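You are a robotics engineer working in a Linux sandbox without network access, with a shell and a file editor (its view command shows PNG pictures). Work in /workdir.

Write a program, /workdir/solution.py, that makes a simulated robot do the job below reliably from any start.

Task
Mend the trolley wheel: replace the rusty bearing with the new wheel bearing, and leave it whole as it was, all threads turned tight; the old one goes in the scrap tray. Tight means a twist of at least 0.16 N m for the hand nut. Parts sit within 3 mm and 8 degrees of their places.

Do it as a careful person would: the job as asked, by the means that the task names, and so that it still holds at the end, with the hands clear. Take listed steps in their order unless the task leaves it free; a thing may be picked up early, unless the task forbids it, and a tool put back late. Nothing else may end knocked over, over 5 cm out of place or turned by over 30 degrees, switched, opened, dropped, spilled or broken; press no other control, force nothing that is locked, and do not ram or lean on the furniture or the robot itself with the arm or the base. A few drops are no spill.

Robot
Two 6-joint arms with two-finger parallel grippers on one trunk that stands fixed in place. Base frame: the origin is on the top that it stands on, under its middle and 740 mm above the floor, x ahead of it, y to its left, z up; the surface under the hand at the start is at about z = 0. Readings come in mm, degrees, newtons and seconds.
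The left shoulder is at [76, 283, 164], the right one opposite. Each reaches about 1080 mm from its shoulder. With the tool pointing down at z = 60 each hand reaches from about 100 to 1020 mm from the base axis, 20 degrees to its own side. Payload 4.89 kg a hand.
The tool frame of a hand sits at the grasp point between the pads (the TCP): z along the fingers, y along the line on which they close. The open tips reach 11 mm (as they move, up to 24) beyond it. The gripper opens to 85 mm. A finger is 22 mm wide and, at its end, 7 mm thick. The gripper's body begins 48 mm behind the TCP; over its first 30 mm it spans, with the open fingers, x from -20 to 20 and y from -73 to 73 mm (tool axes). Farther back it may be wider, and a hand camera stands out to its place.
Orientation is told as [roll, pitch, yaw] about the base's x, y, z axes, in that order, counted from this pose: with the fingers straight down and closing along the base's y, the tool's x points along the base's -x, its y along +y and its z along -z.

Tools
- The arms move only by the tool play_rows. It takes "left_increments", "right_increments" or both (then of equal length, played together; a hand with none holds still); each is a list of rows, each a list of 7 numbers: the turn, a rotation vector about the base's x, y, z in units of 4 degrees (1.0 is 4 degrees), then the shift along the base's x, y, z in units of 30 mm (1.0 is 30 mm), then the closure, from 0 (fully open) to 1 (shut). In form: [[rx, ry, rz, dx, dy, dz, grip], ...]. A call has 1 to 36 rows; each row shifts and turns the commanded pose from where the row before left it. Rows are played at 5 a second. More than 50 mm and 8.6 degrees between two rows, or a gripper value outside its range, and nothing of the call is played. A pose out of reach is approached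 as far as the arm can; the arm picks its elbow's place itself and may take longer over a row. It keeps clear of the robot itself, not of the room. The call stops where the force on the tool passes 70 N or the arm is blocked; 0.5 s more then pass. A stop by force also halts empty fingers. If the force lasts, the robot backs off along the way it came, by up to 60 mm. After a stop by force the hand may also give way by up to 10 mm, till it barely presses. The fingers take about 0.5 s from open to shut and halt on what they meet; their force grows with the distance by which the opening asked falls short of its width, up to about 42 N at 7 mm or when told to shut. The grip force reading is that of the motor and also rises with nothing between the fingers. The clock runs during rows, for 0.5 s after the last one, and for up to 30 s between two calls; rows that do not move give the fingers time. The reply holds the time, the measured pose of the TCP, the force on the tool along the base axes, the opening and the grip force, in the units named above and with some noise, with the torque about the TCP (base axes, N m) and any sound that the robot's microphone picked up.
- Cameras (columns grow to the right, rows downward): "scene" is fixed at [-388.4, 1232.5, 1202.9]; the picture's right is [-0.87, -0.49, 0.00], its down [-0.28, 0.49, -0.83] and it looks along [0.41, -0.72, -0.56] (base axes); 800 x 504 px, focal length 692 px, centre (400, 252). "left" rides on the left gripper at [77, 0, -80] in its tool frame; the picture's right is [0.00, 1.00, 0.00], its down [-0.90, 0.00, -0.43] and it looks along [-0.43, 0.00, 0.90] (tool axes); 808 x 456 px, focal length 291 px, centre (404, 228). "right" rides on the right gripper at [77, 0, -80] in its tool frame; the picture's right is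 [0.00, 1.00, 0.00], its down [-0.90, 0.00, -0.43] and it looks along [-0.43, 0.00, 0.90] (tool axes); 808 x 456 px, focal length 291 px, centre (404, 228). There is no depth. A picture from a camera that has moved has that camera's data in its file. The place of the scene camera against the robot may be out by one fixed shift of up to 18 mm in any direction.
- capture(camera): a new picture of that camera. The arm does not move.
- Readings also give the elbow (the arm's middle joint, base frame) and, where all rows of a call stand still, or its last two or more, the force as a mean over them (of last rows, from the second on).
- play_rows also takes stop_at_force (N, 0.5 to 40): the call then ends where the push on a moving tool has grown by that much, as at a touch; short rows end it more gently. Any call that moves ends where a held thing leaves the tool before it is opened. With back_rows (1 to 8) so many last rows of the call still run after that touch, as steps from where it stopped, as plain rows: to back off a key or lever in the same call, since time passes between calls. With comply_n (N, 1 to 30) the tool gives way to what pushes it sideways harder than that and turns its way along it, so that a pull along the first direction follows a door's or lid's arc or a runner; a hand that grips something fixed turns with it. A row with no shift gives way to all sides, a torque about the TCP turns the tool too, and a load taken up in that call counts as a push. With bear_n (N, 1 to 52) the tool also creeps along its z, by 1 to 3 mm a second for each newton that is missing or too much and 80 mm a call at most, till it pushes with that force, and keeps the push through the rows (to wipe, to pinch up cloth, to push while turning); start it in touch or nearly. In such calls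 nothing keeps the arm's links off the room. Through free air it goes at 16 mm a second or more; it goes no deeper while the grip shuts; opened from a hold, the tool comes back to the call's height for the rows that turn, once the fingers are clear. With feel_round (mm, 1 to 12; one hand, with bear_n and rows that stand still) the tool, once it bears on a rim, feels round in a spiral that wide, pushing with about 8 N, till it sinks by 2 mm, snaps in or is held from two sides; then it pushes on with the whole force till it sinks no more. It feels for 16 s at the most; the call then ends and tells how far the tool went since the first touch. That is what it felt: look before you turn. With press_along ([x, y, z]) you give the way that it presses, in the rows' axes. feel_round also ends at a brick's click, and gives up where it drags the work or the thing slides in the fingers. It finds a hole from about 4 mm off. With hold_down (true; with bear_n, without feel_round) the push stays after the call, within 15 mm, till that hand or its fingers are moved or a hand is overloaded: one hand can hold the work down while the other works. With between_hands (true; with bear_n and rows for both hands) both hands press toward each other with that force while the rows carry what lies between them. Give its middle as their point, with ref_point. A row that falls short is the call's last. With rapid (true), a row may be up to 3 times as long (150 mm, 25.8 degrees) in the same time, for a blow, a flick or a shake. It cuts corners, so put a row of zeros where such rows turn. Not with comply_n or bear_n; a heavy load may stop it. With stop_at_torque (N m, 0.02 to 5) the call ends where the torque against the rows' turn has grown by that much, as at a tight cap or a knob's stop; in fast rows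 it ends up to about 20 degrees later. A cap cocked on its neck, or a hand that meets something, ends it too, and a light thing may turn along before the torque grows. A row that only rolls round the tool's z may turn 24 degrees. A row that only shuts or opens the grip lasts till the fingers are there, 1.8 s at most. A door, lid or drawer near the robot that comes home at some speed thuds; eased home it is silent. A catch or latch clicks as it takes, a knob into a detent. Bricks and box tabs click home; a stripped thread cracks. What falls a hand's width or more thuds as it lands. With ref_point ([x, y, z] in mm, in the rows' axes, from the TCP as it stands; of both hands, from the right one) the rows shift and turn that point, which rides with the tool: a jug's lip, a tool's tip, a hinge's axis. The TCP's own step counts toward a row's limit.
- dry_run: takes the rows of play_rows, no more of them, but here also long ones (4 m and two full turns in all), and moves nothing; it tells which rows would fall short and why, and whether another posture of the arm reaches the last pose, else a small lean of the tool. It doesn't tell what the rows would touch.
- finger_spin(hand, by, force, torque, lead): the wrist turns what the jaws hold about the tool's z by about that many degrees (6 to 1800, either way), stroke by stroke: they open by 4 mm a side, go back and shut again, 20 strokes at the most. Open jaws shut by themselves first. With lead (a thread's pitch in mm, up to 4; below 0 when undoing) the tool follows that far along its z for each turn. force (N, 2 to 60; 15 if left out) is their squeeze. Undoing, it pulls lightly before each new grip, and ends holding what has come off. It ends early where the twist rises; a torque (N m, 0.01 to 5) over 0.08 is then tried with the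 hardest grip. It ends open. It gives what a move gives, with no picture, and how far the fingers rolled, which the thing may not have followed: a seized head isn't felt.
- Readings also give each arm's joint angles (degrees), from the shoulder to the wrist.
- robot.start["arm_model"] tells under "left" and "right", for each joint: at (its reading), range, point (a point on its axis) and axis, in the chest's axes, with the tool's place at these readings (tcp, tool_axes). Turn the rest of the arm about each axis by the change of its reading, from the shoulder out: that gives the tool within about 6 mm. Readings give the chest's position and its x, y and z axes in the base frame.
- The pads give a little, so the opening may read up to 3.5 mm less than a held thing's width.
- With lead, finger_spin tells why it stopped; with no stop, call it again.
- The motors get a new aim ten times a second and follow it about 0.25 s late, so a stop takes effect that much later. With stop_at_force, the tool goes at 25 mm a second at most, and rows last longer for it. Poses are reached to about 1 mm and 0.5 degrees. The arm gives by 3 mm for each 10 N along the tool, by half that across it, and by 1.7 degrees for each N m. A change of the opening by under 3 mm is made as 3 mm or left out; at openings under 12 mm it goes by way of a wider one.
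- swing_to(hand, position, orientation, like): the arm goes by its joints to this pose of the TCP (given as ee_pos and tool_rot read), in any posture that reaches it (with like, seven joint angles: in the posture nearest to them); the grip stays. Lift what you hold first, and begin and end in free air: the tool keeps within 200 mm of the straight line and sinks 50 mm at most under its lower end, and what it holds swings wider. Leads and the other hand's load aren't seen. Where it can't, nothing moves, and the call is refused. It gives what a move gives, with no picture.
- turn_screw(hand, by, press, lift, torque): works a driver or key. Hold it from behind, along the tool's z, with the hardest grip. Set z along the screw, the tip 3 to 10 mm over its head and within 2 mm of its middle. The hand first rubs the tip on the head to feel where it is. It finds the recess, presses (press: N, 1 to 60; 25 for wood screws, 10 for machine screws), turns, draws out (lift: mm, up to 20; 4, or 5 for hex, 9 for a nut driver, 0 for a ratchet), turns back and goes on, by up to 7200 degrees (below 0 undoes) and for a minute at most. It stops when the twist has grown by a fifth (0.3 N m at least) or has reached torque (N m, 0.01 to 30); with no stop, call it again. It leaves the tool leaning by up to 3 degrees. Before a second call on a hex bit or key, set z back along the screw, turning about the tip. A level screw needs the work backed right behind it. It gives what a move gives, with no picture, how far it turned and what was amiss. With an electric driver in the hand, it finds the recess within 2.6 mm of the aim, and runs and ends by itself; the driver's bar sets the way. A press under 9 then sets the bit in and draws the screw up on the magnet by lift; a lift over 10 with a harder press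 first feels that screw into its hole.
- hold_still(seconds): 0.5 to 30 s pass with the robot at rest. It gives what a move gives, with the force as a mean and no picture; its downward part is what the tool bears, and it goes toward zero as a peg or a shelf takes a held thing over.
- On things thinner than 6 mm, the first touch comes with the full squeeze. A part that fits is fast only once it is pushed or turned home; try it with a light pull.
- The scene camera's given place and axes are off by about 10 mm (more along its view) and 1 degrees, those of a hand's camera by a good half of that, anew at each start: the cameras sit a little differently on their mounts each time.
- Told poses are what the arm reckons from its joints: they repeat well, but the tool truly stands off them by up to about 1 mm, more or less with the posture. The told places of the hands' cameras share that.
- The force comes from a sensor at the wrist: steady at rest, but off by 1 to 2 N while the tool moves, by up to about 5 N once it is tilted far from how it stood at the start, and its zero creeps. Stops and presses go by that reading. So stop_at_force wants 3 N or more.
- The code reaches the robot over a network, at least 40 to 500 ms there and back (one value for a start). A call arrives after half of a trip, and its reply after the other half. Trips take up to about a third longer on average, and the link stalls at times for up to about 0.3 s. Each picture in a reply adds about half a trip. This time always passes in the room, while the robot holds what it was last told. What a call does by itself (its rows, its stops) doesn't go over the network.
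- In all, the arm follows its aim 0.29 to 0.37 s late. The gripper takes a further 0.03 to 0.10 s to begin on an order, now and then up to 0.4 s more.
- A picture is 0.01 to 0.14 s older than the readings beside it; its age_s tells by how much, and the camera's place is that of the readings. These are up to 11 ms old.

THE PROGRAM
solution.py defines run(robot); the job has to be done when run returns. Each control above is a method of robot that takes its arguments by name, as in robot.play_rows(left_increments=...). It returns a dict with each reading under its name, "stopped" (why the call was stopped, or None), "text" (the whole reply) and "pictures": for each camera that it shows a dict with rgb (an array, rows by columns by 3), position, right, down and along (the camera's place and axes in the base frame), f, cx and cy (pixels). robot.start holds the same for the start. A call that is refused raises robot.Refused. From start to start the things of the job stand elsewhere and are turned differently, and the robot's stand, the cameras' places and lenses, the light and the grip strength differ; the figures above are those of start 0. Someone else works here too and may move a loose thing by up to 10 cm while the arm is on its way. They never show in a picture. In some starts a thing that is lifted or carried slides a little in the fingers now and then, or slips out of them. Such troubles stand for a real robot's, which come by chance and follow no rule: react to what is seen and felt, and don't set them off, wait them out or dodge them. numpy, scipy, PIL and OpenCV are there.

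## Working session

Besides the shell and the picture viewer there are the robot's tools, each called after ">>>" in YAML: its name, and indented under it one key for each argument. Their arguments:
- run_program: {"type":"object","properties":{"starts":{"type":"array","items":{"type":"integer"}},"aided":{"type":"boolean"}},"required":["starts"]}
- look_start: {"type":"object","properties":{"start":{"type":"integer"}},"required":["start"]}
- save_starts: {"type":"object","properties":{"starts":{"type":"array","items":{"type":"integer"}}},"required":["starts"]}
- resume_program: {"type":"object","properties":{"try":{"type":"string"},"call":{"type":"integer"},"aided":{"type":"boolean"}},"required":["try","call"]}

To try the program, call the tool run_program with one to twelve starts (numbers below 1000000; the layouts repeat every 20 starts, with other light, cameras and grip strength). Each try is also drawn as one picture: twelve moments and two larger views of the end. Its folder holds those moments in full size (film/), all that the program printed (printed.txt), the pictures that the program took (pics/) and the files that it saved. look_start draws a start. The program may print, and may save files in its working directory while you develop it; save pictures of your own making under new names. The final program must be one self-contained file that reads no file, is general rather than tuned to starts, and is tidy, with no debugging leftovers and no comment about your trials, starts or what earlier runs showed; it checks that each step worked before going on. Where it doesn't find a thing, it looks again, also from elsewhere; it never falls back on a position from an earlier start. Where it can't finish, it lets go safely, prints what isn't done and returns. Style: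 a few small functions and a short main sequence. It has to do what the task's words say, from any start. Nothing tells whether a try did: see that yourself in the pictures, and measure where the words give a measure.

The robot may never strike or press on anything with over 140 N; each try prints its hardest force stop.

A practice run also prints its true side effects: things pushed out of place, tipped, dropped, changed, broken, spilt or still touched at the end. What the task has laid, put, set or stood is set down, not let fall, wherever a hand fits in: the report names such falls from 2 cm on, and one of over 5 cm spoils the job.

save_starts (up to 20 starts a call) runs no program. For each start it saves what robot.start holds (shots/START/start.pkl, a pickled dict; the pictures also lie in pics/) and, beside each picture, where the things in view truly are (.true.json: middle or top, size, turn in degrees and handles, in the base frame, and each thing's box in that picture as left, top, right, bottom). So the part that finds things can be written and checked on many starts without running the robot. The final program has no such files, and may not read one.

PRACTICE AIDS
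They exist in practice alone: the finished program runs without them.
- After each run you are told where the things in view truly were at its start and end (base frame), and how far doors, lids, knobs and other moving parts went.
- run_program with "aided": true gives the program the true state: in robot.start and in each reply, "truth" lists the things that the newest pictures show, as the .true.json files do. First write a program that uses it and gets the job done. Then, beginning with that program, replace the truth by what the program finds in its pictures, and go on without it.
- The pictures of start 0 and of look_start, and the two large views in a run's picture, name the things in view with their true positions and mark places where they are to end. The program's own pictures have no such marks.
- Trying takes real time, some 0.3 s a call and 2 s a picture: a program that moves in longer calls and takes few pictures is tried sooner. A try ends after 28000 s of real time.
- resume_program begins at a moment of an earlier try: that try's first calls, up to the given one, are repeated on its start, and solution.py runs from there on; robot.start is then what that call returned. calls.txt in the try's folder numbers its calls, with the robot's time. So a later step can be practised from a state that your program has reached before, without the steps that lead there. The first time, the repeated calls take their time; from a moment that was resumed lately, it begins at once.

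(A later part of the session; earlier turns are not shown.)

```bash
cd /workdir && wc -l src/* dev/hook.py && cat src/1_head.py
```

```text
  218 src/1_head.py
  219 src/2_vision.py
  213 src/3_hand.py
  352 src/4_job.py
   73 dev/hook.py
 1075 total
"""Mend the trolley wheel: strip the axle, scrap the rusty bearing, build up again with the new one.

The right arm does the work and sees with its own camera. Lengths are in mm, angles in degrees.
A pose is (x, y, z, pitch, yaw): of the TCP for the hand, of the middle for a part.
"""
from contextlib import suppress
from dataclasses import dataclass

import cv2
import numpy as np
from scipy.optimize import least_squares
from scipy.spatial.transform import Rotation

AXLE_TOP = 157
THREAD_PITCH = 1.75
THREAD_LENGTH = 11  # how far the nut travels from the thread's start to its seat
TRAY_SIZE = (130, 100, 30)
TRAY_FLOOR = 4
LEAFLET_SIZE = (193, 420, 265)
LEAFLET_SLOPE = 2.0
BRACKET_TOP = 26
RIM_TOP = 87  # of the wheel on the axle
LEAN = -33  # the hand's pitch at which the palm passes beside the axle
PITCHES = (0, 20, -20, LEAN, 40, -40, 57, 70)  # at which the hand can work at the table
YAWS = range(-165, 226, 15)
HOVER = 65  # the last stretch down is made slowly, by feel
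SPARE = 14  # of the open fingers over a part's width
SEEN = 0.38  # the least match that counts as seeing a part
STROKE = 166  # the wrist joint turns the nut from this far on one side to as far on the other
TIGHT = 0.24  # N m, well above the least twist that counts
UP = np.array([0, 0, 1.0, 0, 0])


class Trouble(Exception):
    """A step did not work."""


# Geometry

def spin(section, count=24, phase=0.0):
    """The (radius, height) vectors of a section, each turned to so many angles round the z axis."""
    radius, height = np.reshape(section, (-1, 2)).T[..., None]
    angle = 2 * np.pi * (np.arange(count) + phase) / count
    return np.stack([radius * np.cos(angle), radius * np.sin(angle), height + 0 * angle], -1).reshape(-1, 3)


def lattice(*axes):
    """Every combination of the values given for each axis, one to a row."""
    return np.stack(np.meshgrid(*axes, indexing='ij'), -1).reshape(-1, len(axes)).astype(float)


def around(centre, reach, step):
    offsets = np.arange(-reach, reach + step / 2, step)
    return lattice(offsets, offsets) + centre[:2]


def apart(a, b):
    """The distance between places as seen from above."""
    return np.linalg.norm(np.asarray(a)[..., :2] - np.asarray(b)[..., :2], axis=-1)


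def unit(vectors):
    return vectors / np.maximum(np.linalg.norm(vectors, axis=-1, keepdims=True), 1e-9)


def placed(points, places):
    """The points of a level model at each place (x, y) or (x, y, yaw)."""
    yaw = np.radians(places[:, 2:3]) if places.shape[1] > 2 else np.zeros((len(places), 1))
    x, y, z = points.T
    return np.stack([places[:, :1] + x * np.cos(yaw) - y * np.sin(yaw),
                     places[:, 1:2] + x * np.sin(yaw) + y * np.cos(yaw), z + 0 * yaw], -1)


def local(points, place):
    """The x and y of points in the axes of a thing at (x, y, yaw)."""
    x, y, yaw = points[..., 0] - place[0], points[..., 1] - place[1], np.radians(place[2])
    return x * np.cos(yaw) + y * np.sin(yaw), y * np.cos(yaw) - x * np.sin(yaw)


def tilted(poses):
    """A part's axes in the base frame."""
    return Rotation.from_euler('yz', poses[..., 3:], degrees=True)


def attitude(pitch, yaw, roll=0):
    """The tool's axes in the base frame."""
    return Rotation.from_euler('xyz', [roll, pitch, yaw], degrees=True) * Rotation.from_rotvec([0, np.pi, 0])


def fingertip(width):
    """How far the fingertips reach beyond the TCP at this opening."""
    return np.sqrt(57.5 ** 2 - (width / 2 - 5.5) ** 2) - 33


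def finger_reach(width, pitch):
    """How far the lowest corner of a finger is below the TCP."""
    return fingertip(width) * np.cos(np.radians(pitch)) + 11 * abs(np.sin(np.radians(pitch)))


def finger_points(width, side):
    """Points on one finger and its linkage, in the tool frame."""
    tip, inner = fingertip(width), width / 2
    sections = [(tip, 11, inner, inner + 7), (tip - 18, 11, inner, inner + 10),
                (tip - 36, 13, inner, inner + 16), (tip - 50, 19, inner, inner + 32), (-48, 20, 0, 73)]
    return np.vstack([lattice([-x, 0, x], side * np.linspace(near, far, 3), [z]) for z, x, near, far in sections])


# The parts

@dataclass
class Grip:
    """How the hand holds a part: its pitch against the part's, and the part's middle in the tool frame."""
    part: 'Part'
    width: float
    pitch: float
    offset: np.ndarray

    def hand_at(self, pose):
        pitch = pose[3] + self.pitch
        return np.r_[pose[:3] - attitude(pitch, pose[4]).apply(self.offset), pitch, pose[4]]

    def part_at(self, pose):
        return np.r_[pose[:3] + attitude(*pose[3:]).apply(self.offset), pose[3] - self.pitch, pose[4]]

    def righting(self):
        """The hand's pitches, first those that leave the part nearest to its right way up."""
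        return sorted(PITCHES, key=lambda pitch: self.part.lean(pitch - self.pitch))


class Part:
    """A round part, the way up that it goes on the axle.

    profile: (radius, height, colour from there on) from the bore on top round to the bore underneath.
    seat: the height of its underside on the axle. rests: the pitches at which it can lie still.
    width, hold, pitch, ahead: the grip that takes it along the axle; the fingertips are hold above
    its underside, with its axis ahead of their middle.
    """

    def __init__(self, name, profile, seat, rests, width, hold, pitch=0, ahead=0):
        self.name, self.rests = name, rests
        self.radius, self.height = np.max([corner[:2] for corner in profile], 0)
        self.section = np.array([corner[:2] for corner in profile]) - [0, self.height / 2]
        self.seat = seat + self.height / 2
        self.reversible = 180 not in rests
        rise = attitude(pitch, 0).inv().apply([0, 0, self.height / 2 - hold])
        self.grip = Grip(self, width, pitch, rise + [ahead, 0, fingertip(width)])
        self.model([corner[2] for corner in profile[:-1]])

    def model(self, colours):
        """Sample the faces, and the lines between them with the normals on their two sides."""
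        runs = np.diff(self.section, axis=0)
        normals = unit(runs[:, ::-1] * [-1, 1])
        counts = np.ceil(np.linalg.norm(runs, axis=1) / 6).astype(int)
        band = np.repeat(np.arange(len(runs)), counts)
        middles = self.section[band] + runs[band] * np.concatenate([(np.arange(n) + 0.5) / n for n in counts])[:, None]
        self.faces, self.normals = spin(middles, 12), spin(normals[band], 12)
        self.colours = np.repeat(np.array(colours)[band], 12)
        before, after = np.r_[0, :len(runs)], np.r_[:len(runs), len(runs) - 1]
        convex = (runs[before] * normals[after]).sum(1) >= 0
        before, after = before[convex], after[convex]
        crease = ((normals[before] * normals[after]).sum(1) < 0.5) | (before == after)
        crease |= np.array(colours)[before] != np.array(colours)[after]
        self.lines = np.vstack([spin(self.section[convex]), spin(middles)])
        self.tangents = np.vstack([spin([(1, 0)] * len(before), phase=6), spin(runs[band])])
        self.sides = [np.vstack([spin(normals[side]), spin(normals[band], phase=phase)])
                      for side, phase in ((before, -0.5), (after, 0.5))]
        self.creases = np.repeat(np.r_[crease, np.zeros(len(band), bool)], 24)

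    def depth(self, pitch):
        """How far the part reaches below its middle at this pitch."""
        return (self.section @ [abs(np.sin(np.radians(pitch))), -np.cos(np.radians(pitch))]).max()

    def lean(self, pitch):
        """By how much this pitch is off the part's right way up."""
        off = abs((pitch + 180) % 360 - 180)
        return min(off, 180 - off) if self.reversible else off

    def points(self, pose):
        return tilted(pose).apply(spin(self.section, 12)) + pose[:3]

    def loose_grip(self, pitch, hand_pitch):
        """A grip round the part's widest, as deep as what it lies on allows."""
        width = 2 * self.radius
        below = finger_reach(width, hand_pitch) - (fingertip(width) - 9) * np.cos(np.radians(hand_pitch))
        drop = attitude(hand_pitch, 0).inv().apply([0, 0, min(0, self.depth(pitch) - 1.5 - below)])
        return Grip(self, width, hand_pitch - pitch, drop + [0, 0, fingertip(width) - 9])


def washer(bore, radius, height, colour, side):
    return [(bore, height, colour), (radius, height, side), (radius, 0, colour), (bore, 0, '')]


def bearing(metal, side, seal):
    return [(6.3, 19, metal), (8.5, 19, seal), (12, 19, metal), (14.4, 19, side), (14.4, 8, metal), (19, 8, side),
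            (19, 0, metal), (14, 0, seal), (9, 0, metal), (6.3, 0, '')]


def upended(profile):
    top = max(height for _, height, _ in profile)
    return [(radius, top - height, profile[i - 1][2]) for i, (radius, height, _) in enumerate(profile)][::-1]


TYRE = [(14.7, 54, 'dark'), (22, 54, 'dark'), (22, 42, 'dark'), (49.7, 42, 'grey'), (57, 41, 'grey'),
        (61.5, 35, 'grey'), (62.5, 27, 'grey')]
DOME = [(0.1, 20.4, 'red'), (6, 20, 'red'), (10.5, 18, 'red'), (13, 15.3, 'red'), (13.8, 12.5, 'red'),
        (13.8, 0, 'red'), (6.2, 0, '')]
DISC = [(6.7, 11, 'yellow'), (15.5, 11, 'yellow'), (15.5, 6, 'yellow'), (28, 6, 'yellow'), (28, 0, 'yellow'),
        (6.7, 0, '')]
CAP = Part('hub cap', DOME, 145.5, (0, 90, 180), 28, 3)
NUT = Part('hand nut', washer(6.4, 19.7, 15, 'grey', 'plain'), 128, (0,), 39.5, 2.5)
COLLAR = Part('axle collar', washer(6.7, 13, 9, 'grey', 'grey'), 118, (0,), 26, 2)
GUARD = Part('thread guard', DISC, 107, (0, 180), 56, 1.5)
TOP_BEARING = Part('upper bearing', upended(bearing('grey', 'plain', 'blue')), 88, (0, 80, 180), 38, 13)
WHEEL = Part('wheel', TYRE[:-1] + upended(TYRE), 45, (0,), 44, 46.5)
SPACER = Part('spacer', washer(6.7, 11, 32, 'yellow', 'yellow'), 56, (0, 90), 22, 16, LEAN, 4)
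NEW_BEARING = Part('new bearing', bearing('grey', 'plain', 'blue'), 37, (0, 100, 180), 29, 12, LEAN, 7)
OLD_BEARING = Part('rusty bearing', bearing('rust', 'rust', 'plain'), 37, (0, 100, 180), 29, 12, LEAN, 7)
STACK = [OLD_BEARING, SPACER, WHEEL, TOP_BEARING, GUARD, COLLAR, NUT, CAP]
```

```bash
cd /workdir && cat src/2_vision.py
```

```text
# Seeing

class View:
    """One picture of the hand's camera.

    mount is the camera's shift and turn on its holder; screens are the points of solids that block its sight.
    """

    def __init__(self, picture, screens, mount):
        self.picture, self.mount = picture, mount
        rgb = cv2.GaussianBlur(picture['rgb'].astype(np.float32), (0, 0), 0.8)
        r, g, b = np.moveaxis(rgb, -1, 0)
        log_r, log_g, log_b = np.log([r + 8, g + 8, b + 8])
        green, warm, light = log_g - 0.6 * log_r - 0.4 * log_b, log_r - log_b, rgb.mean(-1)
        sample = (green > 0.08) & (abs(warm - 0.13) < 0.25) & (light > 45)
        tint, level = (np.median(warm[sample]), np.median(light[sample])) if sample.any() else (0.13, 100)
        masks = {'table': (green > 0.075) & (abs(warm - tint) < 0.17) & (light > 0.3 * level),
                 'red': log_r - log_g > 0.62,
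                 'yellow': (log_g - log_b > 0.55) & (log_r - log_g < 0.45),
                 'rust': (log_r - log_g > 0.2) & (log_g - log_b > 0.2),
                 'blue': warm - tint < -0.2,
                 'dark': light < 0.45 * level}
        masks['thing'] = ~masks['table']
        masks['not red'] = ~masks['red']
        masks['plain'] = 0.4 * ~(masks['red'] | masks['yellow'])
        masks['grey'] = masks['thing'] & ~masks['dark'] & (abs(warm - tint) < 0.3)
        self.strength = {'red': r - np.maximum(g, b), 'yellow': np.minimum(r, g) - b, 'dark': level - light}
        self.layers = {**masks, 'tone': np.log(rgb + 0.3 * level)}
        self.hidden = np.any([self.cover(points) for points in screens], 0)
        self.hidden[[0, -1]] = self.hidden[:, [0, -1]] = True

    def camera(self):
        """Its place and its axes."""
        axes = np.array([self.picture[name] for name in ('right', 'down', 'along')]).T
        turn = Rotation.from_rotvec(self.mount[3:], degrees=True).as_matrix()
        return self.picture['position'] + axes @ self.mount[:3], axes @ turn

    def pixels(self, points):
        eye, axes = self.camera()
        ray = (points - eye) @ axes
        return ray[..., :2] / np.maximum(ray[..., 2:], 1) * self.picture['f'] + [self.picture['cx'], self.picture['cy']]

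    def cover(self, points):
        """The mask of the convex hull of points."""
        mask = np.zeros(self.picture['rgb'].shape[:2], np.uint8)
        cv2.fillConvexPoly(mask, cv2.convexHull(self.pixels(points).round().astype(np.int32)), 1)
        return mask > 0

    def read(self, layer, points):
        """The layer's value at each point: 1 or 0 for a colour, and NaN where the point is out of sight."""
        u, v = np.moveaxis(self.pixels(points).round().astype(int), -1, 0)
        where = v.clip(0, self.hidden.shape[0] - 1), u.clip(0, self.hidden.shape[1] - 1)
        values = self.layers[layer][where].astype(np.float32)
        values[self.hidden[where]] = np.nan
        return values


def best_place(views, probes, places):
    """The place that best shows the colours which the (points, colour) probes call for, and how well it does."""
    score = np.ones(len(places))
    for points, name in probes:
        seen = np.hstack([view.read(name, placed(points, places)) for view in views])
        score *= np.nansum(seen, 1) / np.maximum(np.isfinite(seen).sum(1), 0.7 * len(points))
    near = np.linalg.norm(places - places[score.argmax()], axis=1) < 10
    return places[near & (score >= 0.95 * score.max())].mean(0), score.max()


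def share(which, values, count, weights=1.0):
    """For each of count poses the mean of its values; less where most of them are out of sight."""
    total, seen, whole = (np.bincount(which, weights * each, count)
                          for each in (np.nan_to_num(values), values >= 0, np.ones(len(which))))
    return total / np.maximum(seen, 0.7 * whole + 1e-6)


def face_match(view, part, poses, blur):
    """The share of the faces toward the camera that have their colour."""
    turns = tilted(poses)
    which, face = np.nonzero(unit(turns.inv().apply(view.camera()[0] - poses[:, :3])) @ part.normals.T > 0.3)
    points = poses[which, :3] + np.einsum('nij,nj->ni', turns.as_matrix()[which], part.faces[face])
    colours, values = part.colours[face], np.zeros(len(face))
    for name in set(part.colours):
        values[colours == name] = view.read(name, points[colours == name])
    return share(which, values, len(poses), np.where(colours == 'plain', 0.2, 1))


def halo_match(view, part, poses, blur):
    """How well the part's colour ends where the part does."""
    eye, axes = view.camera()
    sight = unit(poses[:, :3] - eye)
    across = unit(np.cross(sight, axes[:, 1]))
    ring = spin((np.hypot(part.radius, part.height / 2) + blur + 1, 0), 16)
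    points = poses[:, None, :3] + ring @ np.stack([across, np.cross(sight, across), sight], 1)
    return 1 - 0.7 * np.nansum(view.read(part.colours[0], points), 1) / len(ring)


def line_match(view, part, poses, blur):
    """The contrast across the part's outline and creases."""
    turns = tilted(poses)
    eyes = turns.inv().apply(view.camera()[0] - poses[:, :3])
    one, other = (eyes @ normals.T > (normals * part.lines).sum(1) for normals in part.sides)
    which, line = np.nonzero((one != other) | one & part.creases)
    sight = eyes[which] - part.lines[line]
    across = unit(np.cross(part.tangents[line], sight)) * np.linalg.norm(sight, axis=1)[:, None] / view.picture['f']
    tones = [view.read('tone', poses[which, :3] + np.einsum('nij,nj->ni', turns.as_matrix()[which], points))
             for points in (part.lines[line] - blur * across, part.lines[line] + blur * across)]
    step = ((tones[0] - tones[1]) ** 2).sum(1) ** 0.75
    return share(which, step / (step + 0.1), len(poses))


def match(view, part, poses, blur):
    """From 0 to 1, how well the view shows the part in each pose, give or take blur pixels."""
    probe = spin([(0.55 * part.radius, 0), (0.85 * part.radius, 0)], 4)
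    coloured = np.nansum(view.read(part.colours[0], poses[:, None, :3] + probe), 1) > 0
    score = coloured * np.where(poses[:, 3] == 0, 1, 0.9)
    for test, count in ((face_match, len(poses)), (halo_match, 10000), (line_match, 2500)):
        score[np.argsort(-score)[count:]] = 0
        if score.any():
            score[score > 0] *= test(view, part, poses[score > 0], blur)
    return score


def agreed(views, part, poses, blur, witnesses):
    """The match of each pose in those few of the views that show it best."""
    return np.sort([match(view, part, poses, blur) for view in views], 0)[-witnesses:].mean(0)


def sighting(views, part, poses, witnesses=1):
    """Where near the given poses the views show the part best, and how well they do."""
    batches = np.array_split(poses, len(poses) // 100000 + 1)
    score, best = np.concatenate([agreed(views, part, batch, 3, witnesses) for batch in batches]), []
    while len(best) < 16 and score.max() > 0:
        best.append(poses[score.argmax()])
        score[np.linalg.norm((poses - best[-1]) * [1, 1, 3, 1, 0.15], axis=1) < 10] = 0
    best, dice = np.array(best or poses[:1]), np.random.default_rng(0)
    for scale, blur in ((2, 3), (1.4, 2.5), (1, 2), (0.6, 1.5), (0.3, 1.2), (0.15, 1.2)):
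        trials = best[:, None] + dice.normal(size=(len(best), 60, 5)) * scale * [1, 1, 0, 0, 5]
        trials[:, 0] = best
        score = agreed(views, part, trials.reshape(-1, 5), blur, witnesses).reshape(len(best), -1)
        best = trials[np.arange(len(best)), score.argmax(1)]
    return best[score.max(1).argmax()], score.max()


def resting(part, floors, pitches):
    """The poses in which the part lies at these pitches on each of the (x, y, z) floors."""
    ways = [(0, 0, part.depth(pitch), pitch, yaw) for pitch in pitches
            for yaw in (range(0, 180 if part.reversible else 360, 30) if pitch % 180 else [0])]
    return (np.pad(floors, ((0, 0), (0, 2)))[:, None] + ways).reshape(-1, 5)


def find_axle(views):
    probes = [(spin((9, 160)), 'red'), (spin((25, 113)), 'yellow'), (spin((44, 82)), 'dark'), (spin((55, 86)), 'grey')]
    places = lattice(np.arange(100, 520, 3), np.arange(-300, 300, 3))
    return max((best_place([view], probes, places) for view in views), key=lambda found: found[1])


def find_bracket(views, axle):
    """The (x, y, yaw) of the bracket under the axle, from its two clamps."""
    probes = [(lattice([-6, 6], [-84, -76, 76, 84], [20]), 'thing'), (lattice([-30, 30], [-85, 85], [10]), 'table')]
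    return best_place(views, probes, lattice(axle[:1], axle[1:], np.arange(-90, 90, 3)))[0]


def find_tray(views, places):
    """The tray's (x, y, yaw) among rough places, and how well it fits."""
    def rim(grow):
        x, y, z = TRAY_SIZE[0] / 2 + grow, TRAY_SIZE[1] / 2 + grow, TRAY_SIZE[2]
        along = np.linspace(-0.85, 0.85, 6)
        return np.vstack([lattice(along * x, [-y, y], [z]), lattice([-x, x], along * y, [z])])

    xy, _ = best_place(views, [(spin((42, 30)), 'red'), (spin((92, 15)), 'not red')], places)
    places = lattice(*(value + np.arange(-24, 25, 3) for value in xy), np.arange(0, 180, 4))
    return best_place(views, [(rim(-5), 'red'), (rim(-15), 'red'), (rim(8), 'not red')], places)


def find_leaflet(views, axle):
    """The (x, y, yaw) of the middle of the leaflet's front edge, and how well it fits."""
    half, across = LEAFLET_SIZE[1] / 2, np.linspace(-200, 200, 14)
    rise = lattice([10, 30, 50], [-1, 1], [0])
    rise[:, 2] = rise[:, 0] * LEAFLET_SLOPE
    probes = [(lattice([4], across, [4 * LEAFLET_SLOPE]), 'thing'), (lattice([-7], across, [0]), 'table'),
              (rise * [1, half - 10, 1], 'thing'), (lattice([-7, 5], [-half - 14, half + 14], [0]), 'table')]
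    places = lattice(axle[0] + np.arange(60, 260, 5), axle[1] + np.arange(-240, 241, 10), np.arange(-18, 19, 2))
    return best_place(views, probes, places)


def reach_of_blob(view, name, points, directions):
    """How far the patch of colour that lies over the points reaches in each direction of the picture."""
    over, strength = view.cover(points), view.strength[name]
    if not over.any():
        raise Trouble('the wheel is out of sight')
    labels = cv2.connectedComponents((strength > np.percentile(strength[over], 75) / 2).astype(np.uint8))[1]
    label = np.bincount(labels[over], minlength=2)[1:].argmax() + 1
    return (np.argwhere(labels == label)[:, ::-1] @ directions.T).max(0, initial=-1e4) + 0.3


def calibrate(views, mount, axle):
    """Fit the camera's mount, in place, to the outlines of rim, guard and cap. Gives the axle and the misfit."""
    dome = [(13.8 * np.cos(t), 158.5 + 8.2 * np.sin(t)) for t in np.radians([0, 20, 40, 60, 80])]
    solids = {'dark': spin((49.7, 86.8), 36), 'yellow': spin([(28.4, 107.8), (28.4, 113.3)], 36),
              'red': spin([(13.8, 145.9)] + dome, 36)}
    outlines = []
    for view in views:
        foot, top = view.pixels(np.array([[*axle, 88], [*axle, 166]]))
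        for name, points in solids.items():
            directions = spin((1, 0), 18)[:, :2]
            if name != 'red':
                directions = directions[directions @ (top - foot) < 0.1 * np.linalg.norm(top - foot)]
            outlines.append((view, points, directions, reach_of_blob(view, name, points + [*axle, 0], directions)))

    def misfit(x):
        mount[:] = x[:6]
        return np.concatenate([(view.pixels(points + [*x[6:], 0]) @ directions.T).max(0) - reach
                               for view, points, directions, reach in outlines] + [x[:3] / 5, x[3:6] * 2])

    x = np.r_[mount, axle]
    for loss in ('soft_l1', 'cauchy'):
        x = least_squares(misfit, x, loss=loss, f_scale=0.7).x
    return x[6:], np.median(abs(misfit(x)))
```

```bash
cd /workdir && cat src/3_hand.py
```

```text
# Moving

def steps(route, stride=40):
    """The poses along a route, near enough to one another for rows."""
    poses = []
    for start, end in zip(route, route[1:]):
        count = max(np.linalg.norm((end - start)[:3]) / stride, np.linalg.norm((end - start)[3:]) / 7.5, 1)
        poses.extend(np.linspace(start, end, int(np.ceil(count)) + 1)[1:])
    return poses


class Hand:
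    """The right hand and its camera."""

    def __init__(self, robot):
        self.robot = robot
        self.opening = 85
        self.grip = None
        self.told = ''  # the robot's replies since the fingers last shut
        self.mount = np.zeros(6)
        self.note(robot.start)
        self.lens = self.turn.inv().apply(robot.start['pictures']['right']['position'] - self.pose[:3])

    def note(self, reply):
        roll, pitch, yaw = reply['right_tool_rot']
        pan, self.wrist = reply['right_joint angles'][0], reply['right_joint angles'][6]
        yaw += 360 * round((pan - self.wrist - yaw) / 360)
        self.pose = np.r_[reply['right_ee_pos'], pitch, yaw]
        self.turn = attitude(pitch, yaw, roll)
        self.width = reply['right_gripper_width']
        self.twist = abs(reply['right_torque'][2])
        self.told += reply['text']

    def holds(self):
        return self.grip is not None and self.width > self.opening + 3

    def increments(self, rows):
        return [[*map(float, np.divide(row, [4, 4, 4, 30, 30, 30])), 1 - self.opening / 85] for row in rows]

    def play(self, rows, **options):
        """Play rows of turn (degrees) and shift (mm). True if they were stopped short."""
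        for first in range(0, len(rows), 36):
            reply = self.robot.play_rows(right_increments=self.increments(rows[first:first + 36]), **options)
            self.note(reply)
            if self.grip and not self.holds():
                raise Trouble(f'the {self.grip.part.name} is not in the fingers')
            if reply['stopped']:
                return True
        return False

    def rows(self, poses):
        turns = [self.turn] + [attitude(*pose[3:]) for pose in poses]
        shifts = np.diff([self.pose] + list(poses), axis=0)[:, :3]
        return [np.r_[(b * a.inv()).as_rotvec(degrees=True), shift] for a, b, shift in zip(turns, turns[1:], shifts)]

    def can_reach(self, route):
        """Whether the arm can follow the route and has some turn to spare at its end."""
        poses = [pose for a, b in zip([self.pose] + route, route) for pose in np.linspace(a, b, 6)[1:]]
        rows = self.rows(poses + [poses[-1] + [0, 0, 0, 0, spare] for spare in (-6, 6)])
        try:
            return 'every row is in reach' in self.robot.dry_run(right_increments=self.increments(rows))['text']
        except self.robot.Refused:
            return False

    def feel_to(self, pose, force):
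        """Go slowly toward a pose. True if a push of this force ended the move."""
        return self.play(self.rows(steps([self.pose, pose])), stop_at_force=force)

    def move(self, pose):
        stopped = self.play(self.rows(steps([self.pose, pose], 30)) + [np.zeros(6)] * 2)
        if stopped or np.linalg.norm(self.pose - pose) > 6:
            raise Trouble('the hand was stopped on its way')

    def roll(self, degrees, rise=0.0, stride=23.5, **options):
        count = int(abs(degrees) // stride) + 1
        return self.play([np.array([0, 0, degrees, 0, 0, rise]) / count] * count, **options)

    def open_to(self, width):
        self.opening, self.grip = float(min(width, 85)), None
        self.play([np.zeros(6)])

    def close(self, grip):
        self.open_to(grip.width - 10)
        if not -4.5 < self.width - grip.width < 2.5:
            raise Trouble(f'the fingers did not get the {grip.part.name}')
        self.grip, self.told = grip, ''

    def let_go(self):
        self.open_to(self.width + SPARE)

    def look(self):
        picture = dict(self.robot.capture(camera='right')['pictures']['right'])
        picture['position'] = self.pose[:3] + self.turn.apply(self.lens)
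        screens = [self.turn.apply(finger_points(self.width, side)) + self.pose[:3] for side in (-1, 1)]
        if self.grip:
            screens.append(self.grip.part.points(self.grip.part_at(self.pose)))
        return View(picture, screens, self.mount)


def arm_points(pose, width, shoulder):
    """Points of fingers, gripper, camera and wrist in the base frame, and the radius round each."""
    fingers = np.vstack([finger_points(width, side) for side in (-1, 1)])
    body = np.vstack([lattice([-30, 0, 30], [-35, 0, 35], [-88, -120, -150]),
                      lattice([45, 65, 85], [-15, 15], [-80, -105]), lattice([-12, 12], [-63, -30, 0, 30, 63], [-62])])
    turn = attitude(*pose[3:])
    along = turn.apply([0, 0, 1])
    wrist = pose[:3] - 242 * along
    out = wrist[:2] - shoulder
    pan = np.arctan2(out[1], out[0]) - np.arcsin(min(1, 133 / np.linalg.norm(out)))
    across = np.array([-np.sin(pan), np.cos(pan), 0])
    inner = wrist - 100 * unit(np.cross(along, across))
    housings = [wrist + 60 * along, wrist, inner, inner - 65 * across, inner - 130 * across]
    return (np.vstack([turn.apply(np.vstack([fingers, body])) + pose[:3], housings]),
            np.repeat([0, 12, 50], [len(fingers), len(body), len(housings)]))


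# The bench

def outside(points, place, half_x, half_y):
    """How far points are outside a rectangle at (x, y, yaw), as seen from above."""
    x, y = local(points, place)
    return np.maximum(abs(x) - half_x, abs(y) - half_y)


class Bench:
    """What stands where."""

    def __init__(self, views, axle):
        self.axle = axle
        self.bracket = find_bracket(views, axle)
        self.poses = {part: self.seated(part) for part in STACK}
        columns = np.arange(-60, 760, 4), np.arange(-600, 480, 4)
        self.cells = lattice(*columns)
        bare = sum(view.read('table', np.c_[self.cells, np.zeros(len(self.cells))]) == 1 for view in views) > 0
        bare = cv2.medianBlur(bare.reshape(len(columns[0]), -1).astype(np.uint8), 3)
        self.room = 4 * cv2.distanceTransform(np.pad(bare, 1), cv2.DIST_L2, 5)[1:-1, 1:-1].ravel()
        self.far_edge = self.cells[self.room > 8, 0].max(initial=0) + 8
        self.tray, tray_fit = find_tray(views, self.cells[::4])
        self.leaflet, leaflet_fit = find_leaflet(views, axle)
        if leaflet_fit < 0.3:
            self.leaflet[0] = self.far_edge
        if tray_fit < 0.5:
            raise Trouble('the scrap tray is not to be seen')

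    def seated(self, part):
        return np.r_[self.axle, part.seat, 0, 0]

    def on_axle(self, pose):
        return apart(pose, self.axle) < 8

    def off_bracket(self, points):
        return np.minimum(outside(points, self.bracket, 42, 62), outside(points, self.bracket, 16, 95))

    def off_tray(self, points):
        return outside(points, self.tray, TRAY_SIZE[0] / 2, TRAY_SIZE[1] / 2)

    def off_leaflet(self, points):
        depth, across = local(points, self.leaflet)
        return np.maximum(abs(depth - LEAFLET_SIZE[0] / 2) - LEAFLET_SIZE[0] / 2, abs(across) - LEAFLET_SIZE[1] / 2)

    def height(self, points, margin, but=None, axle=True):
        """The top of whatever is within margin of each point, leaving out one part and maybe all on the axle."""
        discs = [(self.axle, 28, 37), (self.axle, 7, AXLE_TOP)] * axle
        for part, pose in self.poses.items():
            if part is not but and (axle or not self.on_axle(pose)):
                middles = tilted(pose).apply(part.section[:, 1:] * [0, 0, 1]) + pose[:3]
                discs += [(middle, radius, middle[2] + radius * abs(np.sin(np.radians(pose[3]))))
                          for middle, radius in zip(middles, part.section[:, 0])]
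        slope = ((local(points, self.leaflet)[0] + margin + 5) * LEAFLET_SLOPE).clip(0, LEAFLET_SIZE[2])
        wall = self.off_tray(points) + 3
        return np.max([top * (apart(points, middle) < radius + margin) for middle, radius, top in discs] + [
            BRACKET_TOP * (self.off_bracket(points) < margin),
            np.where(abs(wall) < margin + 3, TRAY_SIZE[2], TRAY_FLOOR * (wall < 0)),
            slope * (self.off_leaflet(points) < margin + 10),
            700 * (points[:, 0] + margin > self.far_edge)], 0)

    def possible(self, part, spots):
        """The poses in which the part could be at these spots: on table, tray, bracket, wheel or axle."""
        free = (self.off_leaflet(spots) > 0) & (spots[:, 0] < self.far_edge) & (apart(spots, self.axle) > 25)
        for other, pose in self.poses.items():
            if other is not part and not self.on_axle(pose):
                free &= apart(spots, pose) > other.radius
        floors = np.c_[spots, np.select([outside(spots, self.bracket, 42, 62) < 0, self.off_tray(spots) < 0],
                                        [BRACKET_TOP, TRAY_FLOOR])]
        poses = [resting(part, floors[free], part.rests)]
        if part is not WHEEL and WHEEL in self.poses and self.on_axle(self.poses[WHEEL]):
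            floors[:, 2] = RIM_TOP
            poses.append(resting(part, floors[free & (apart(spots, self.axle) < WHEEL.radius)], part.rests[::2]))
        if self.on_axle(spots).any():
            poses.append(self.seated(part) + np.arange(0, AXLE_TOP + part.height / 2 - part.seat, 2)[:, None] * UP)
        return np.vstack(poses)

    def note(self, part, pose):
        """Take down where a part was seen; on the axle its place is known better than it is seen."""
        if self.on_axle(pose):
            pose = self.seated(part) + (pose[2] - part.seat) * (pose[2] > part.seat + 5) * UP
        self.poses[part] = pose

    def free_spots(self, part):
        """Spots on the bare table for a part, the roomiest and nearest first."""
        cells = self.cells
        room = [self.room, apart(cells, self.axle) - 90, self.off_tray(cells), self.off_leaflet(cells) - 45]
        room += [apart(cells, pose) - other.radius - (25 if other.grip.pitch or other is WHEEL else 0)
                 for other, pose in self.poses.items()]
        room = np.min(room, 0) - part.radius
        score = np.minimum(room, 50) - 0.08 * apart(cells, self.axle) - 0.1 * local(cells, self.leaflet)[0].clip(0)
        score[room < 15] = -np.inf
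        while np.isfinite(score.max()):
            spot = cells[score.argmax()]
            score[apart(cells, spot) < 25] = -np.inf
            yield spot
```

```bash
cd /workdir && cat src/4_job.py
```

```text
# Handling

class Job:
    """The hand at the bench."""

    def __init__(self, robot):
        self.hand = Hand(robot)
        self.bench = None
        self.shoulders = np.array([robot.start['arm_model'][side]['point'][0][:2] for side in ('right', 'left')])

    def headroom(self, pose, width, margin, **ignored):
        """How far the hand, and any load that isn't ignored, are above whatever is within margin of them."""
        points, radii = arm_points(pose, width, self.shoulders[0])
        if self.hand.grip and not ignored:
            points = np.vstack([points, self.hand.grip.part.points(self.hand.grip.part_at(pose))])
            radii = np.pad(radii, (0, len(points) - len(radii)))
        ground = self.bench.height(points, radii + margin, **ignored) if self.bench else LEAFLET_SIZE[2]
        return (points[:, 2] - radii - ground).min()

    def hand_poses(self, grip, place, yaws=YAWS):
        """The poses in which the open hand is clear when it has the part in this place, the best first."""
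        ranked = []
        for yaw in yaws:
            pose = grip.hand_at(np.r_[place[:4], yaw])
            floor = place[2] - grip.part.depth(place[3])
            pose[2] = max(pose[2], floor + 1.5 + finger_reach(grip.width, pose[3]))
            clear = sum(self.headroom(pose, grip.width + SPARE, margin, but=grip.part,
                                      axle=not self.bench.on_axle(place)) > 0 for margin in (2, 10, 22))
            if clear and apart(pose[:3] - attitude(*pose[3:]).apply([0, 0, 242]), self.shoulders[0]) > 250:
                ranked.append((abs(yaw - 90 * (pose[3] < 0)) - 100 * clear, pose))
        return [pose for _, pose in sorted(ranked, key=lambda entry: entry[0])]

    def route(self, goal, beyond):
        """A way up, across and down to the goal from which the hand can also go on beyond it, or None."""
        start, middle = self.hand.pose, np.r_[self.shoulders[0] + [300, 300], 0]
        for via in ([], [np.r_[middle, start[3:]], np.r_[middle, goal[3:]]]):
            flat = [pose * (1 - UP) for pose in (start, *via, goal)]
            height = max(15 - self.headroom(pose, self.hand.width, 25) for pose in steps(flat))
            if not via and np.linalg.norm(flat[0] - flat[1]) < 8:
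                height = 0
            route = [pose + max(height, start[2], goal[2]) * UP for pose in flat] + [goal]
            if self.hand.can_reach(route + [beyond]):
                return route
        return None

    def go(self, goals, above=0):
        """Bring the hand so far above the first of the goals that it can reach. Gives that goal, or None."""
        for goal in goals:
            route = self.route(goal + above * UP, goal)
            if route:
                for pose in route:
                    if np.linalg.norm(pose - self.hand.pose) > 1.5:
                        self.hand.move(pose)
                return goal
        return None

    def views_from(self, choices):
        """A picture from each list of poses in which the hand can reach one."""
        return [self.hand.look() for poses in choices if self.go(poses) is not None]

    def survey(self, yaw=0):
        """Pictures of the whole table from high up."""
        stands = (380, -280, 0), (350, -280, 25), (300, 0, 25), (380, 120, 0)
        return self.views_from([np.array([x, y, 420, pitch, yaw])] for x, y, pitch in stands)

    def look_at(self, point, distance, yaws=(-45, 45, 135)):
        """Pictures of a point from several sides."""
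        def poses(yaw):
            for extra, pitch, turn in lattice([0, 60, 120], [0, 25, -25, 45], [0, 30]):
                pose = np.r_[point[:3] - attitude(pitch, yaw + turn).apply([0, 0, distance + extra]), pitch, yaw + turn]
                if self.headroom(pose, self.hand.width, 15) > 10:
                    yield pose
        return self.views_from(map(poses, yaws))

    def map_bench(self, yaw):
        """Find the axle, set the camera right by looking at the wheel from several sides, and map the table."""
        views = self.survey(yaw)
        axle, fit = find_axle(views)
        if fit < 0.35:
            raise Trouble('the wheel is not to be seen')
        self.bench = Bench(views, axle)
        close = self.views_from([np.r_[axle, 0, 0, 0] + offset] for offset in (
            (0, 0, 270, 0, 0), (0, 0, 200, 0, 0), (0, -90, 210, 0, 0), (0, -30, 210, LEAN, 75),
            (0, 0, 200, 0, 160), (0, 0, 270, 0, 160)))
        axle, misfit = calibrate(close, self.hand.mount, axle)
        if misfit > 1 or len(close) < 4:
            raise Trouble('the wheel does not look as it should')
        self.bench = Bench(views + close, axle)
        self.search(NEW_BEARING, views + close)

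    def spot(self, part, views, near, reach):
        """Note the part's pose if the views show it near a place."""
        pose, fit = sighting(views, part, self.bench.possible(part, around(near, reach, 3)), min(len(views), 2))
        if fit > SEEN:
            self.bench.note(part, pose)
        return fit > SEEN

    def search(self, part, views):
        """Go through what looks like the part from afar till a closer look bears it out."""
        bench = self.bench
        bench.poses.pop(part, None)
        poses = bench.possible(part, bench.cells)
        for _ in range(5):
            guess, _ = sighting(views, part, poses)
            close = self.look_at(guess, 100)
            if close and self.spot(part, close, guess, 30):
                return
            poses = poses[np.linalg.norm((poses - guess)[:, :3], axis=1) > 25]
        raise Trouble(f'the {part.name} is not to be found')

    def spot_tray(self):
        for survey in (False, True):
            views = self.survey() if survey else self.look_at(np.r_[self.bench.tray[:2], 0], 200, [0])
            if views:
                tray, fit = find_tray(views, around(self.bench.tray, 140, 8))
                if fit > 0.5:
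                    self.bench.tray = tray
                    return
        raise Trouble('the scrap tray is not to be seen')

    def ways_to_grip(self, part):
        """(grip, part's pose, hand's poses): first as it goes on the axle, then those that can right it best."""
        place = self.bench.poses[part]
        if part.lean(place[3]) == 0:
            yield part.grip, place, self.hand_poses(part.grip, place)
        if part is not WHEEL and not self.bench.on_axle(place):
            ways = [(part.loose_grip(side[3], pitch), side) for pitch in PITCHES
                    for side in [place, place * [1, 1, 1, -1, 1] + [0, 0, 0, 0, 180]][:2 if place[3] % 180 else 1]]
            for grip, side in sorted(ways, key=lambda way: part.lean(way[0].righting()[0] - way[0].pitch) // 15):
                yaws = side[4] % 360 + np.array([-360, 0]) if place[3] % 180 else YAWS
                yield grip, side, self.hand_poses(grip, side, yaws)

    def approach(self, part):
        """Bring the open hand over the part. Gives the grip, and the part's pose as that grip has it."""
        for grip, place, poses in self.ways_to_grip(part):
            self.hand.open_to(grip.width + SPARE) if poses else None
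            pose = self.go(poses, HOVER)
            if pose is not None:
                return grip, np.r_[place[:4], pose[4]]
        raise Trouble(f'the {part.name} is out of reach')

    def stays(self, part, reach):
        """Look whether the part is still as it was last seen, and take down any change."""
        before = self.bench.poses[part]
        if not self.spot(part, [self.hand.look()], before, reach):
            raise Trouble(f'the {part.name} is not where it was seen')
        now = self.bench.poses[part]
        return np.linalg.norm((now - before)[:3]) < 5 and now[3] == before[3]

    def pick_up(self, part):
        """Grip the part where it is by now, and lift it. True if it is held just as it goes on the axle."""
        hand, bench = self.hand, self.bench
        for _ in range(5):
            grip, place = self.approach(part)
            if not self.stays(part, 9 if bench.on_axle(place) else 120):
                continue
            pose = grip.hand_at(np.r_[bench.poses[part][:3], place[3:]])
            if hand.feel_to(pose, 4) and hand.pose[2] > pose[2] + 2.5:
                raise Trouble(f'something is in the way of the fingers at the {part.name}')
            if bench.on_axle(place) or self.stays(part, 120):
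                hand.close(grip)
                del bench.poses[part]
                self.lift()
                return grip is part.grip and place[2] < part.height / 2 + TRAY_FLOOR + 1
            hand.move(hand.pose + HOVER * UP)
        raise Trouble(f'the {part.name} does not stay put')

    def lift(self):
        """Raise the load gently; off the axle, if it is on it."""
        hand, part, rise = self.hand, self.hand.grip.part, 15
        place = hand.grip.part_at(hand.pose)
        if self.bench.on_axle(place):
            if part is NUT and place[2] < NUT.seat + THREAD_LENGTH + 5:
                self.unscrew()
            rise = max(AXLE_TOP + 15 + part.height / 2 - hand.grip.part_at(hand.pose)[2], 2)
        if hand.feel_to(hand.pose + rise * UP, 20 if part is CAP else 14):
            hand.let_go()
            raise Trouble(f'the {part.name} is stuck')

    def set_down(self, spots, floor, pitches):
        """Lower the load on the first of the spots that will do, let go, and see how it comes to rest."""
        hand, grip = self.hand, self.hand.grip
        for spot in spots:
            places = [np.r_[spot, floor + grip.part.depth(pitch - grip.pitch), pitch - grip.pitch] for pitch in pitches]
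            pose = self.go((pose for place in places for pose in self.hand_poses(grip, place)[:5]), HOVER)
            if pose is not None:
                hand.feel_to(pose - 12 * UP, 3)
                if hand.pose[2] < pose[2] + 10:
                    hand.let_go()
                    hand.move(hand.pose + HOVER * UP)
                    self.bench.poses[grip.part] = grip.part_at(pose)
                    self.stays(grip.part, 120)
                    return
        raise Trouble(f'there is no room for the {grip.part.name}')

    def park(self):
        """Stand the load on a free spot of the table, as near to its right way up as this grip allows."""
        part = self.hand.grip.part
        spots = (spot for spot in self.bench.free_spots(part)
                 if apart(spot, self.shoulders).min() > 330 and np.linalg.norm(spot) > 150
                 and self.hand_poses(part.grip, np.r_[spot, part.height / 2, 0]))
        self.set_down(spots, 0, self.hand.grip.righting()[:1])

    def regrip_nut(self, rise, wrist):
        """Open, turn the wrist joint back to this angle and grip the nut again, so high above its seat."""
        self.hand.open_to(NUT.grip.width + 12)
        self.hand.roll(self.hand.wrist - wrist)
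        self.hand.move(NUT.grip.hand_at(np.r_[self.bench.axle, NUT.seat + rise, 0, self.hand.pose[4]]))
        self.hand.close(NUT.grip)

    def unscrew(self):
        """Turn the nut, stroke by stroke, till a light pull lifts it."""
        start, lead = NUT.grip.part_at(self.hand.pose)[2] - NUT.seat, THREAD_PITCH * 2 * STROKE / 360
        for stroke in range(14):
            self.regrip_nut(min(start + stroke * lead, THREAD_LENGTH), STROKE)
            self.hand.roll(2 * STROKE, lead)
            if not self.hand.feel_to(self.hand.pose + 7 * UP, 4):
                return
        self.hand.let_go()
        raise Trouble('the hand nut does not come off')

    def tighten(self):
        """Run the nut down till the twist rises, then turn on in small steps till it is tight."""
        hand, left, small_steps = self.hand, THREAD_LENGTH, 0
        while hand.twist < TIGHT:
            if left < -10:
                raise Trouble('the hand nut does not get tight')
            if hand.wrist > STROKE - 10:
                self.regrip_nut(max(left, 0), -STROKE)
            before, small_steps = hand.wrist, small_steps - 1
            if small_steps > 0:
                hand.roll(-2.5)
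            elif hand.roll(before - STROKE, THREAD_PITCH * (before - STROKE) / 360, 10, stop_at_torque=0.08):
                small_steps, hand.twist = 20, 0
            left -= THREAD_PITCH * (hand.wrist - before) / 360
        if left > 3:
            raise Trouble('the hand nut binds before it is down')

    def put_on(self):
        """Lower the load down the axle to its seat, fasten it, let go and see that it sits."""
        hand, bench, part = self.hand, self.bench, self.hand.grip.part
        pose = self.go(self.hand_poses(part.grip, bench.seated(part)), AXLE_TOP + 15 + part.height / 2 - part.seat)
        if pose is None:
            raise Trouble('the axle is out of reach')
        home = pose[2] + THREAD_LENGTH * (part is NUT)
        for attempt in range(4):
            if attempt:
                hand.play([np.zeros(6)] * 5, bear_n=8, feel_round=4, press_along=[0, 0, -1])
            hand.feel_to(np.r_[hand.pose[:2], home - 9, pose[3:]], 16 if part is CAP else 6)
            if hand.pose[2] < home + 7 and (part is not CAP or 'snap' in hand.told):
                break
        else:
            raise Trouble(f'the {part.name} does not go home on the axle')
        if part is NUT:
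            self.tighten()
        hand.let_go()
        hand.move(hand.pose + HOVER * UP)
        bench.poses[part] = bench.seated(part)
        if not self.stays(part, 9):
            raise Trouble(f'the {part.name} does not sit in its place')

    def free_hand(self):
        """Put away what the hand still holds, or else open it and draw it back."""
        if self.hand.holds():
            self.lift()
            self.park()
            return True
        self.hand.open_to(max(self.hand.width, self.hand.opening + 10) + SPARE * (self.hand.opening < self.hand.width + 3))
        self.hand.feel_to(self.hand.pose + HOVER * UP, 10)
        return False

    def recover(self, part, attempt):
        """After a mishap, get the hand free and find out where the part is."""
        spot = np.r_[self.hand.pose[:2], 0]
        if not self.free_hand():
            views = self.look_at(spot, 260, [0]) + self.look_at(self.bench.seated(WHEEL), 200, [0, 120])
            self.search(part, views + self.survey(30 * (attempt % 3 - 1)))


# The steps

def take_off(job, part):
    job.pick_up(part)
    job.park()


def scrap(job, part):
    job.pick_up(part)
    job.spot_tray()
    job.set_down([job.bench.tray[:2]], TRAY_FLOOR, job.hand.grip.righting())
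    job.spot_tray()
    if job.bench.off_tray(job.bench.poses[part]) > -10:
        raise Trouble(f'the {part.name} is not in the scrap tray')


def refit(job, part):
    for _ in range(5):
        if job.pick_up(part):
            return job.put_on()
        job.park()
    raise Trouble(f'the {part.name} cannot be gripped the right way up')


def persist(job, step, part, attempts=6):
    for attempt in range(attempts):
        try:
            if attempt:
                job.recover(part, attempt)
            return step(job, part)
        except Trouble:
            if attempt == attempts - 1:
                raise


def get_ready(robot, job):
    """Move the left arm out of the way and map the bench, from other sides if need be."""
    shift = (np.array([330, 480, 620]) - robot.start['left_ee_pos']) / 30 / 14
    robot.play_rows(left_increments=[[0, 0, 0, *map(float, shift), 0]] * 14)
    for yaw in (0, 40):
        with suppress(Trouble):
            return job.map_bench(yaw)
    return job.map_bench(-40)


def withdraw(job):
    """Leave nothing in the fingers and take the hand well clear."""
    hand = job.hand
    with suppress(Trouble):
        job.free_hand()
    with suppress(Trouble):
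        if hand.holds():
            hand.feel_to(hand.pose * (1 - UP), 3)
        hand.let_go()
        hand.feel_to(hand.pose + max(300 - hand.pose[2], 2) * UP, 10)


def run(robot):
    job = Job(robot)
    to_do = [(take_off, part) for part in STACK[:0:-1]] + [(scrap, OLD_BEARING)]
    to_do += [(refit, part) for part in [NEW_BEARING] + STACK[1:]]
    try:
        get_ready(robot, job)
        while to_do:
            persist(job, *to_do[0])
            to_do.pop(0)
        print('The wheel is mended and the rusty bearing is in the scrap tray.')
    except Trouble as trouble:
        print(f'Stopped, as {trouble}. Not done:',
              ', '.join(f'{step.__name__.replace("_", " ")} the {part.name}' for step, part in to_do))
    withdraw(job)
```

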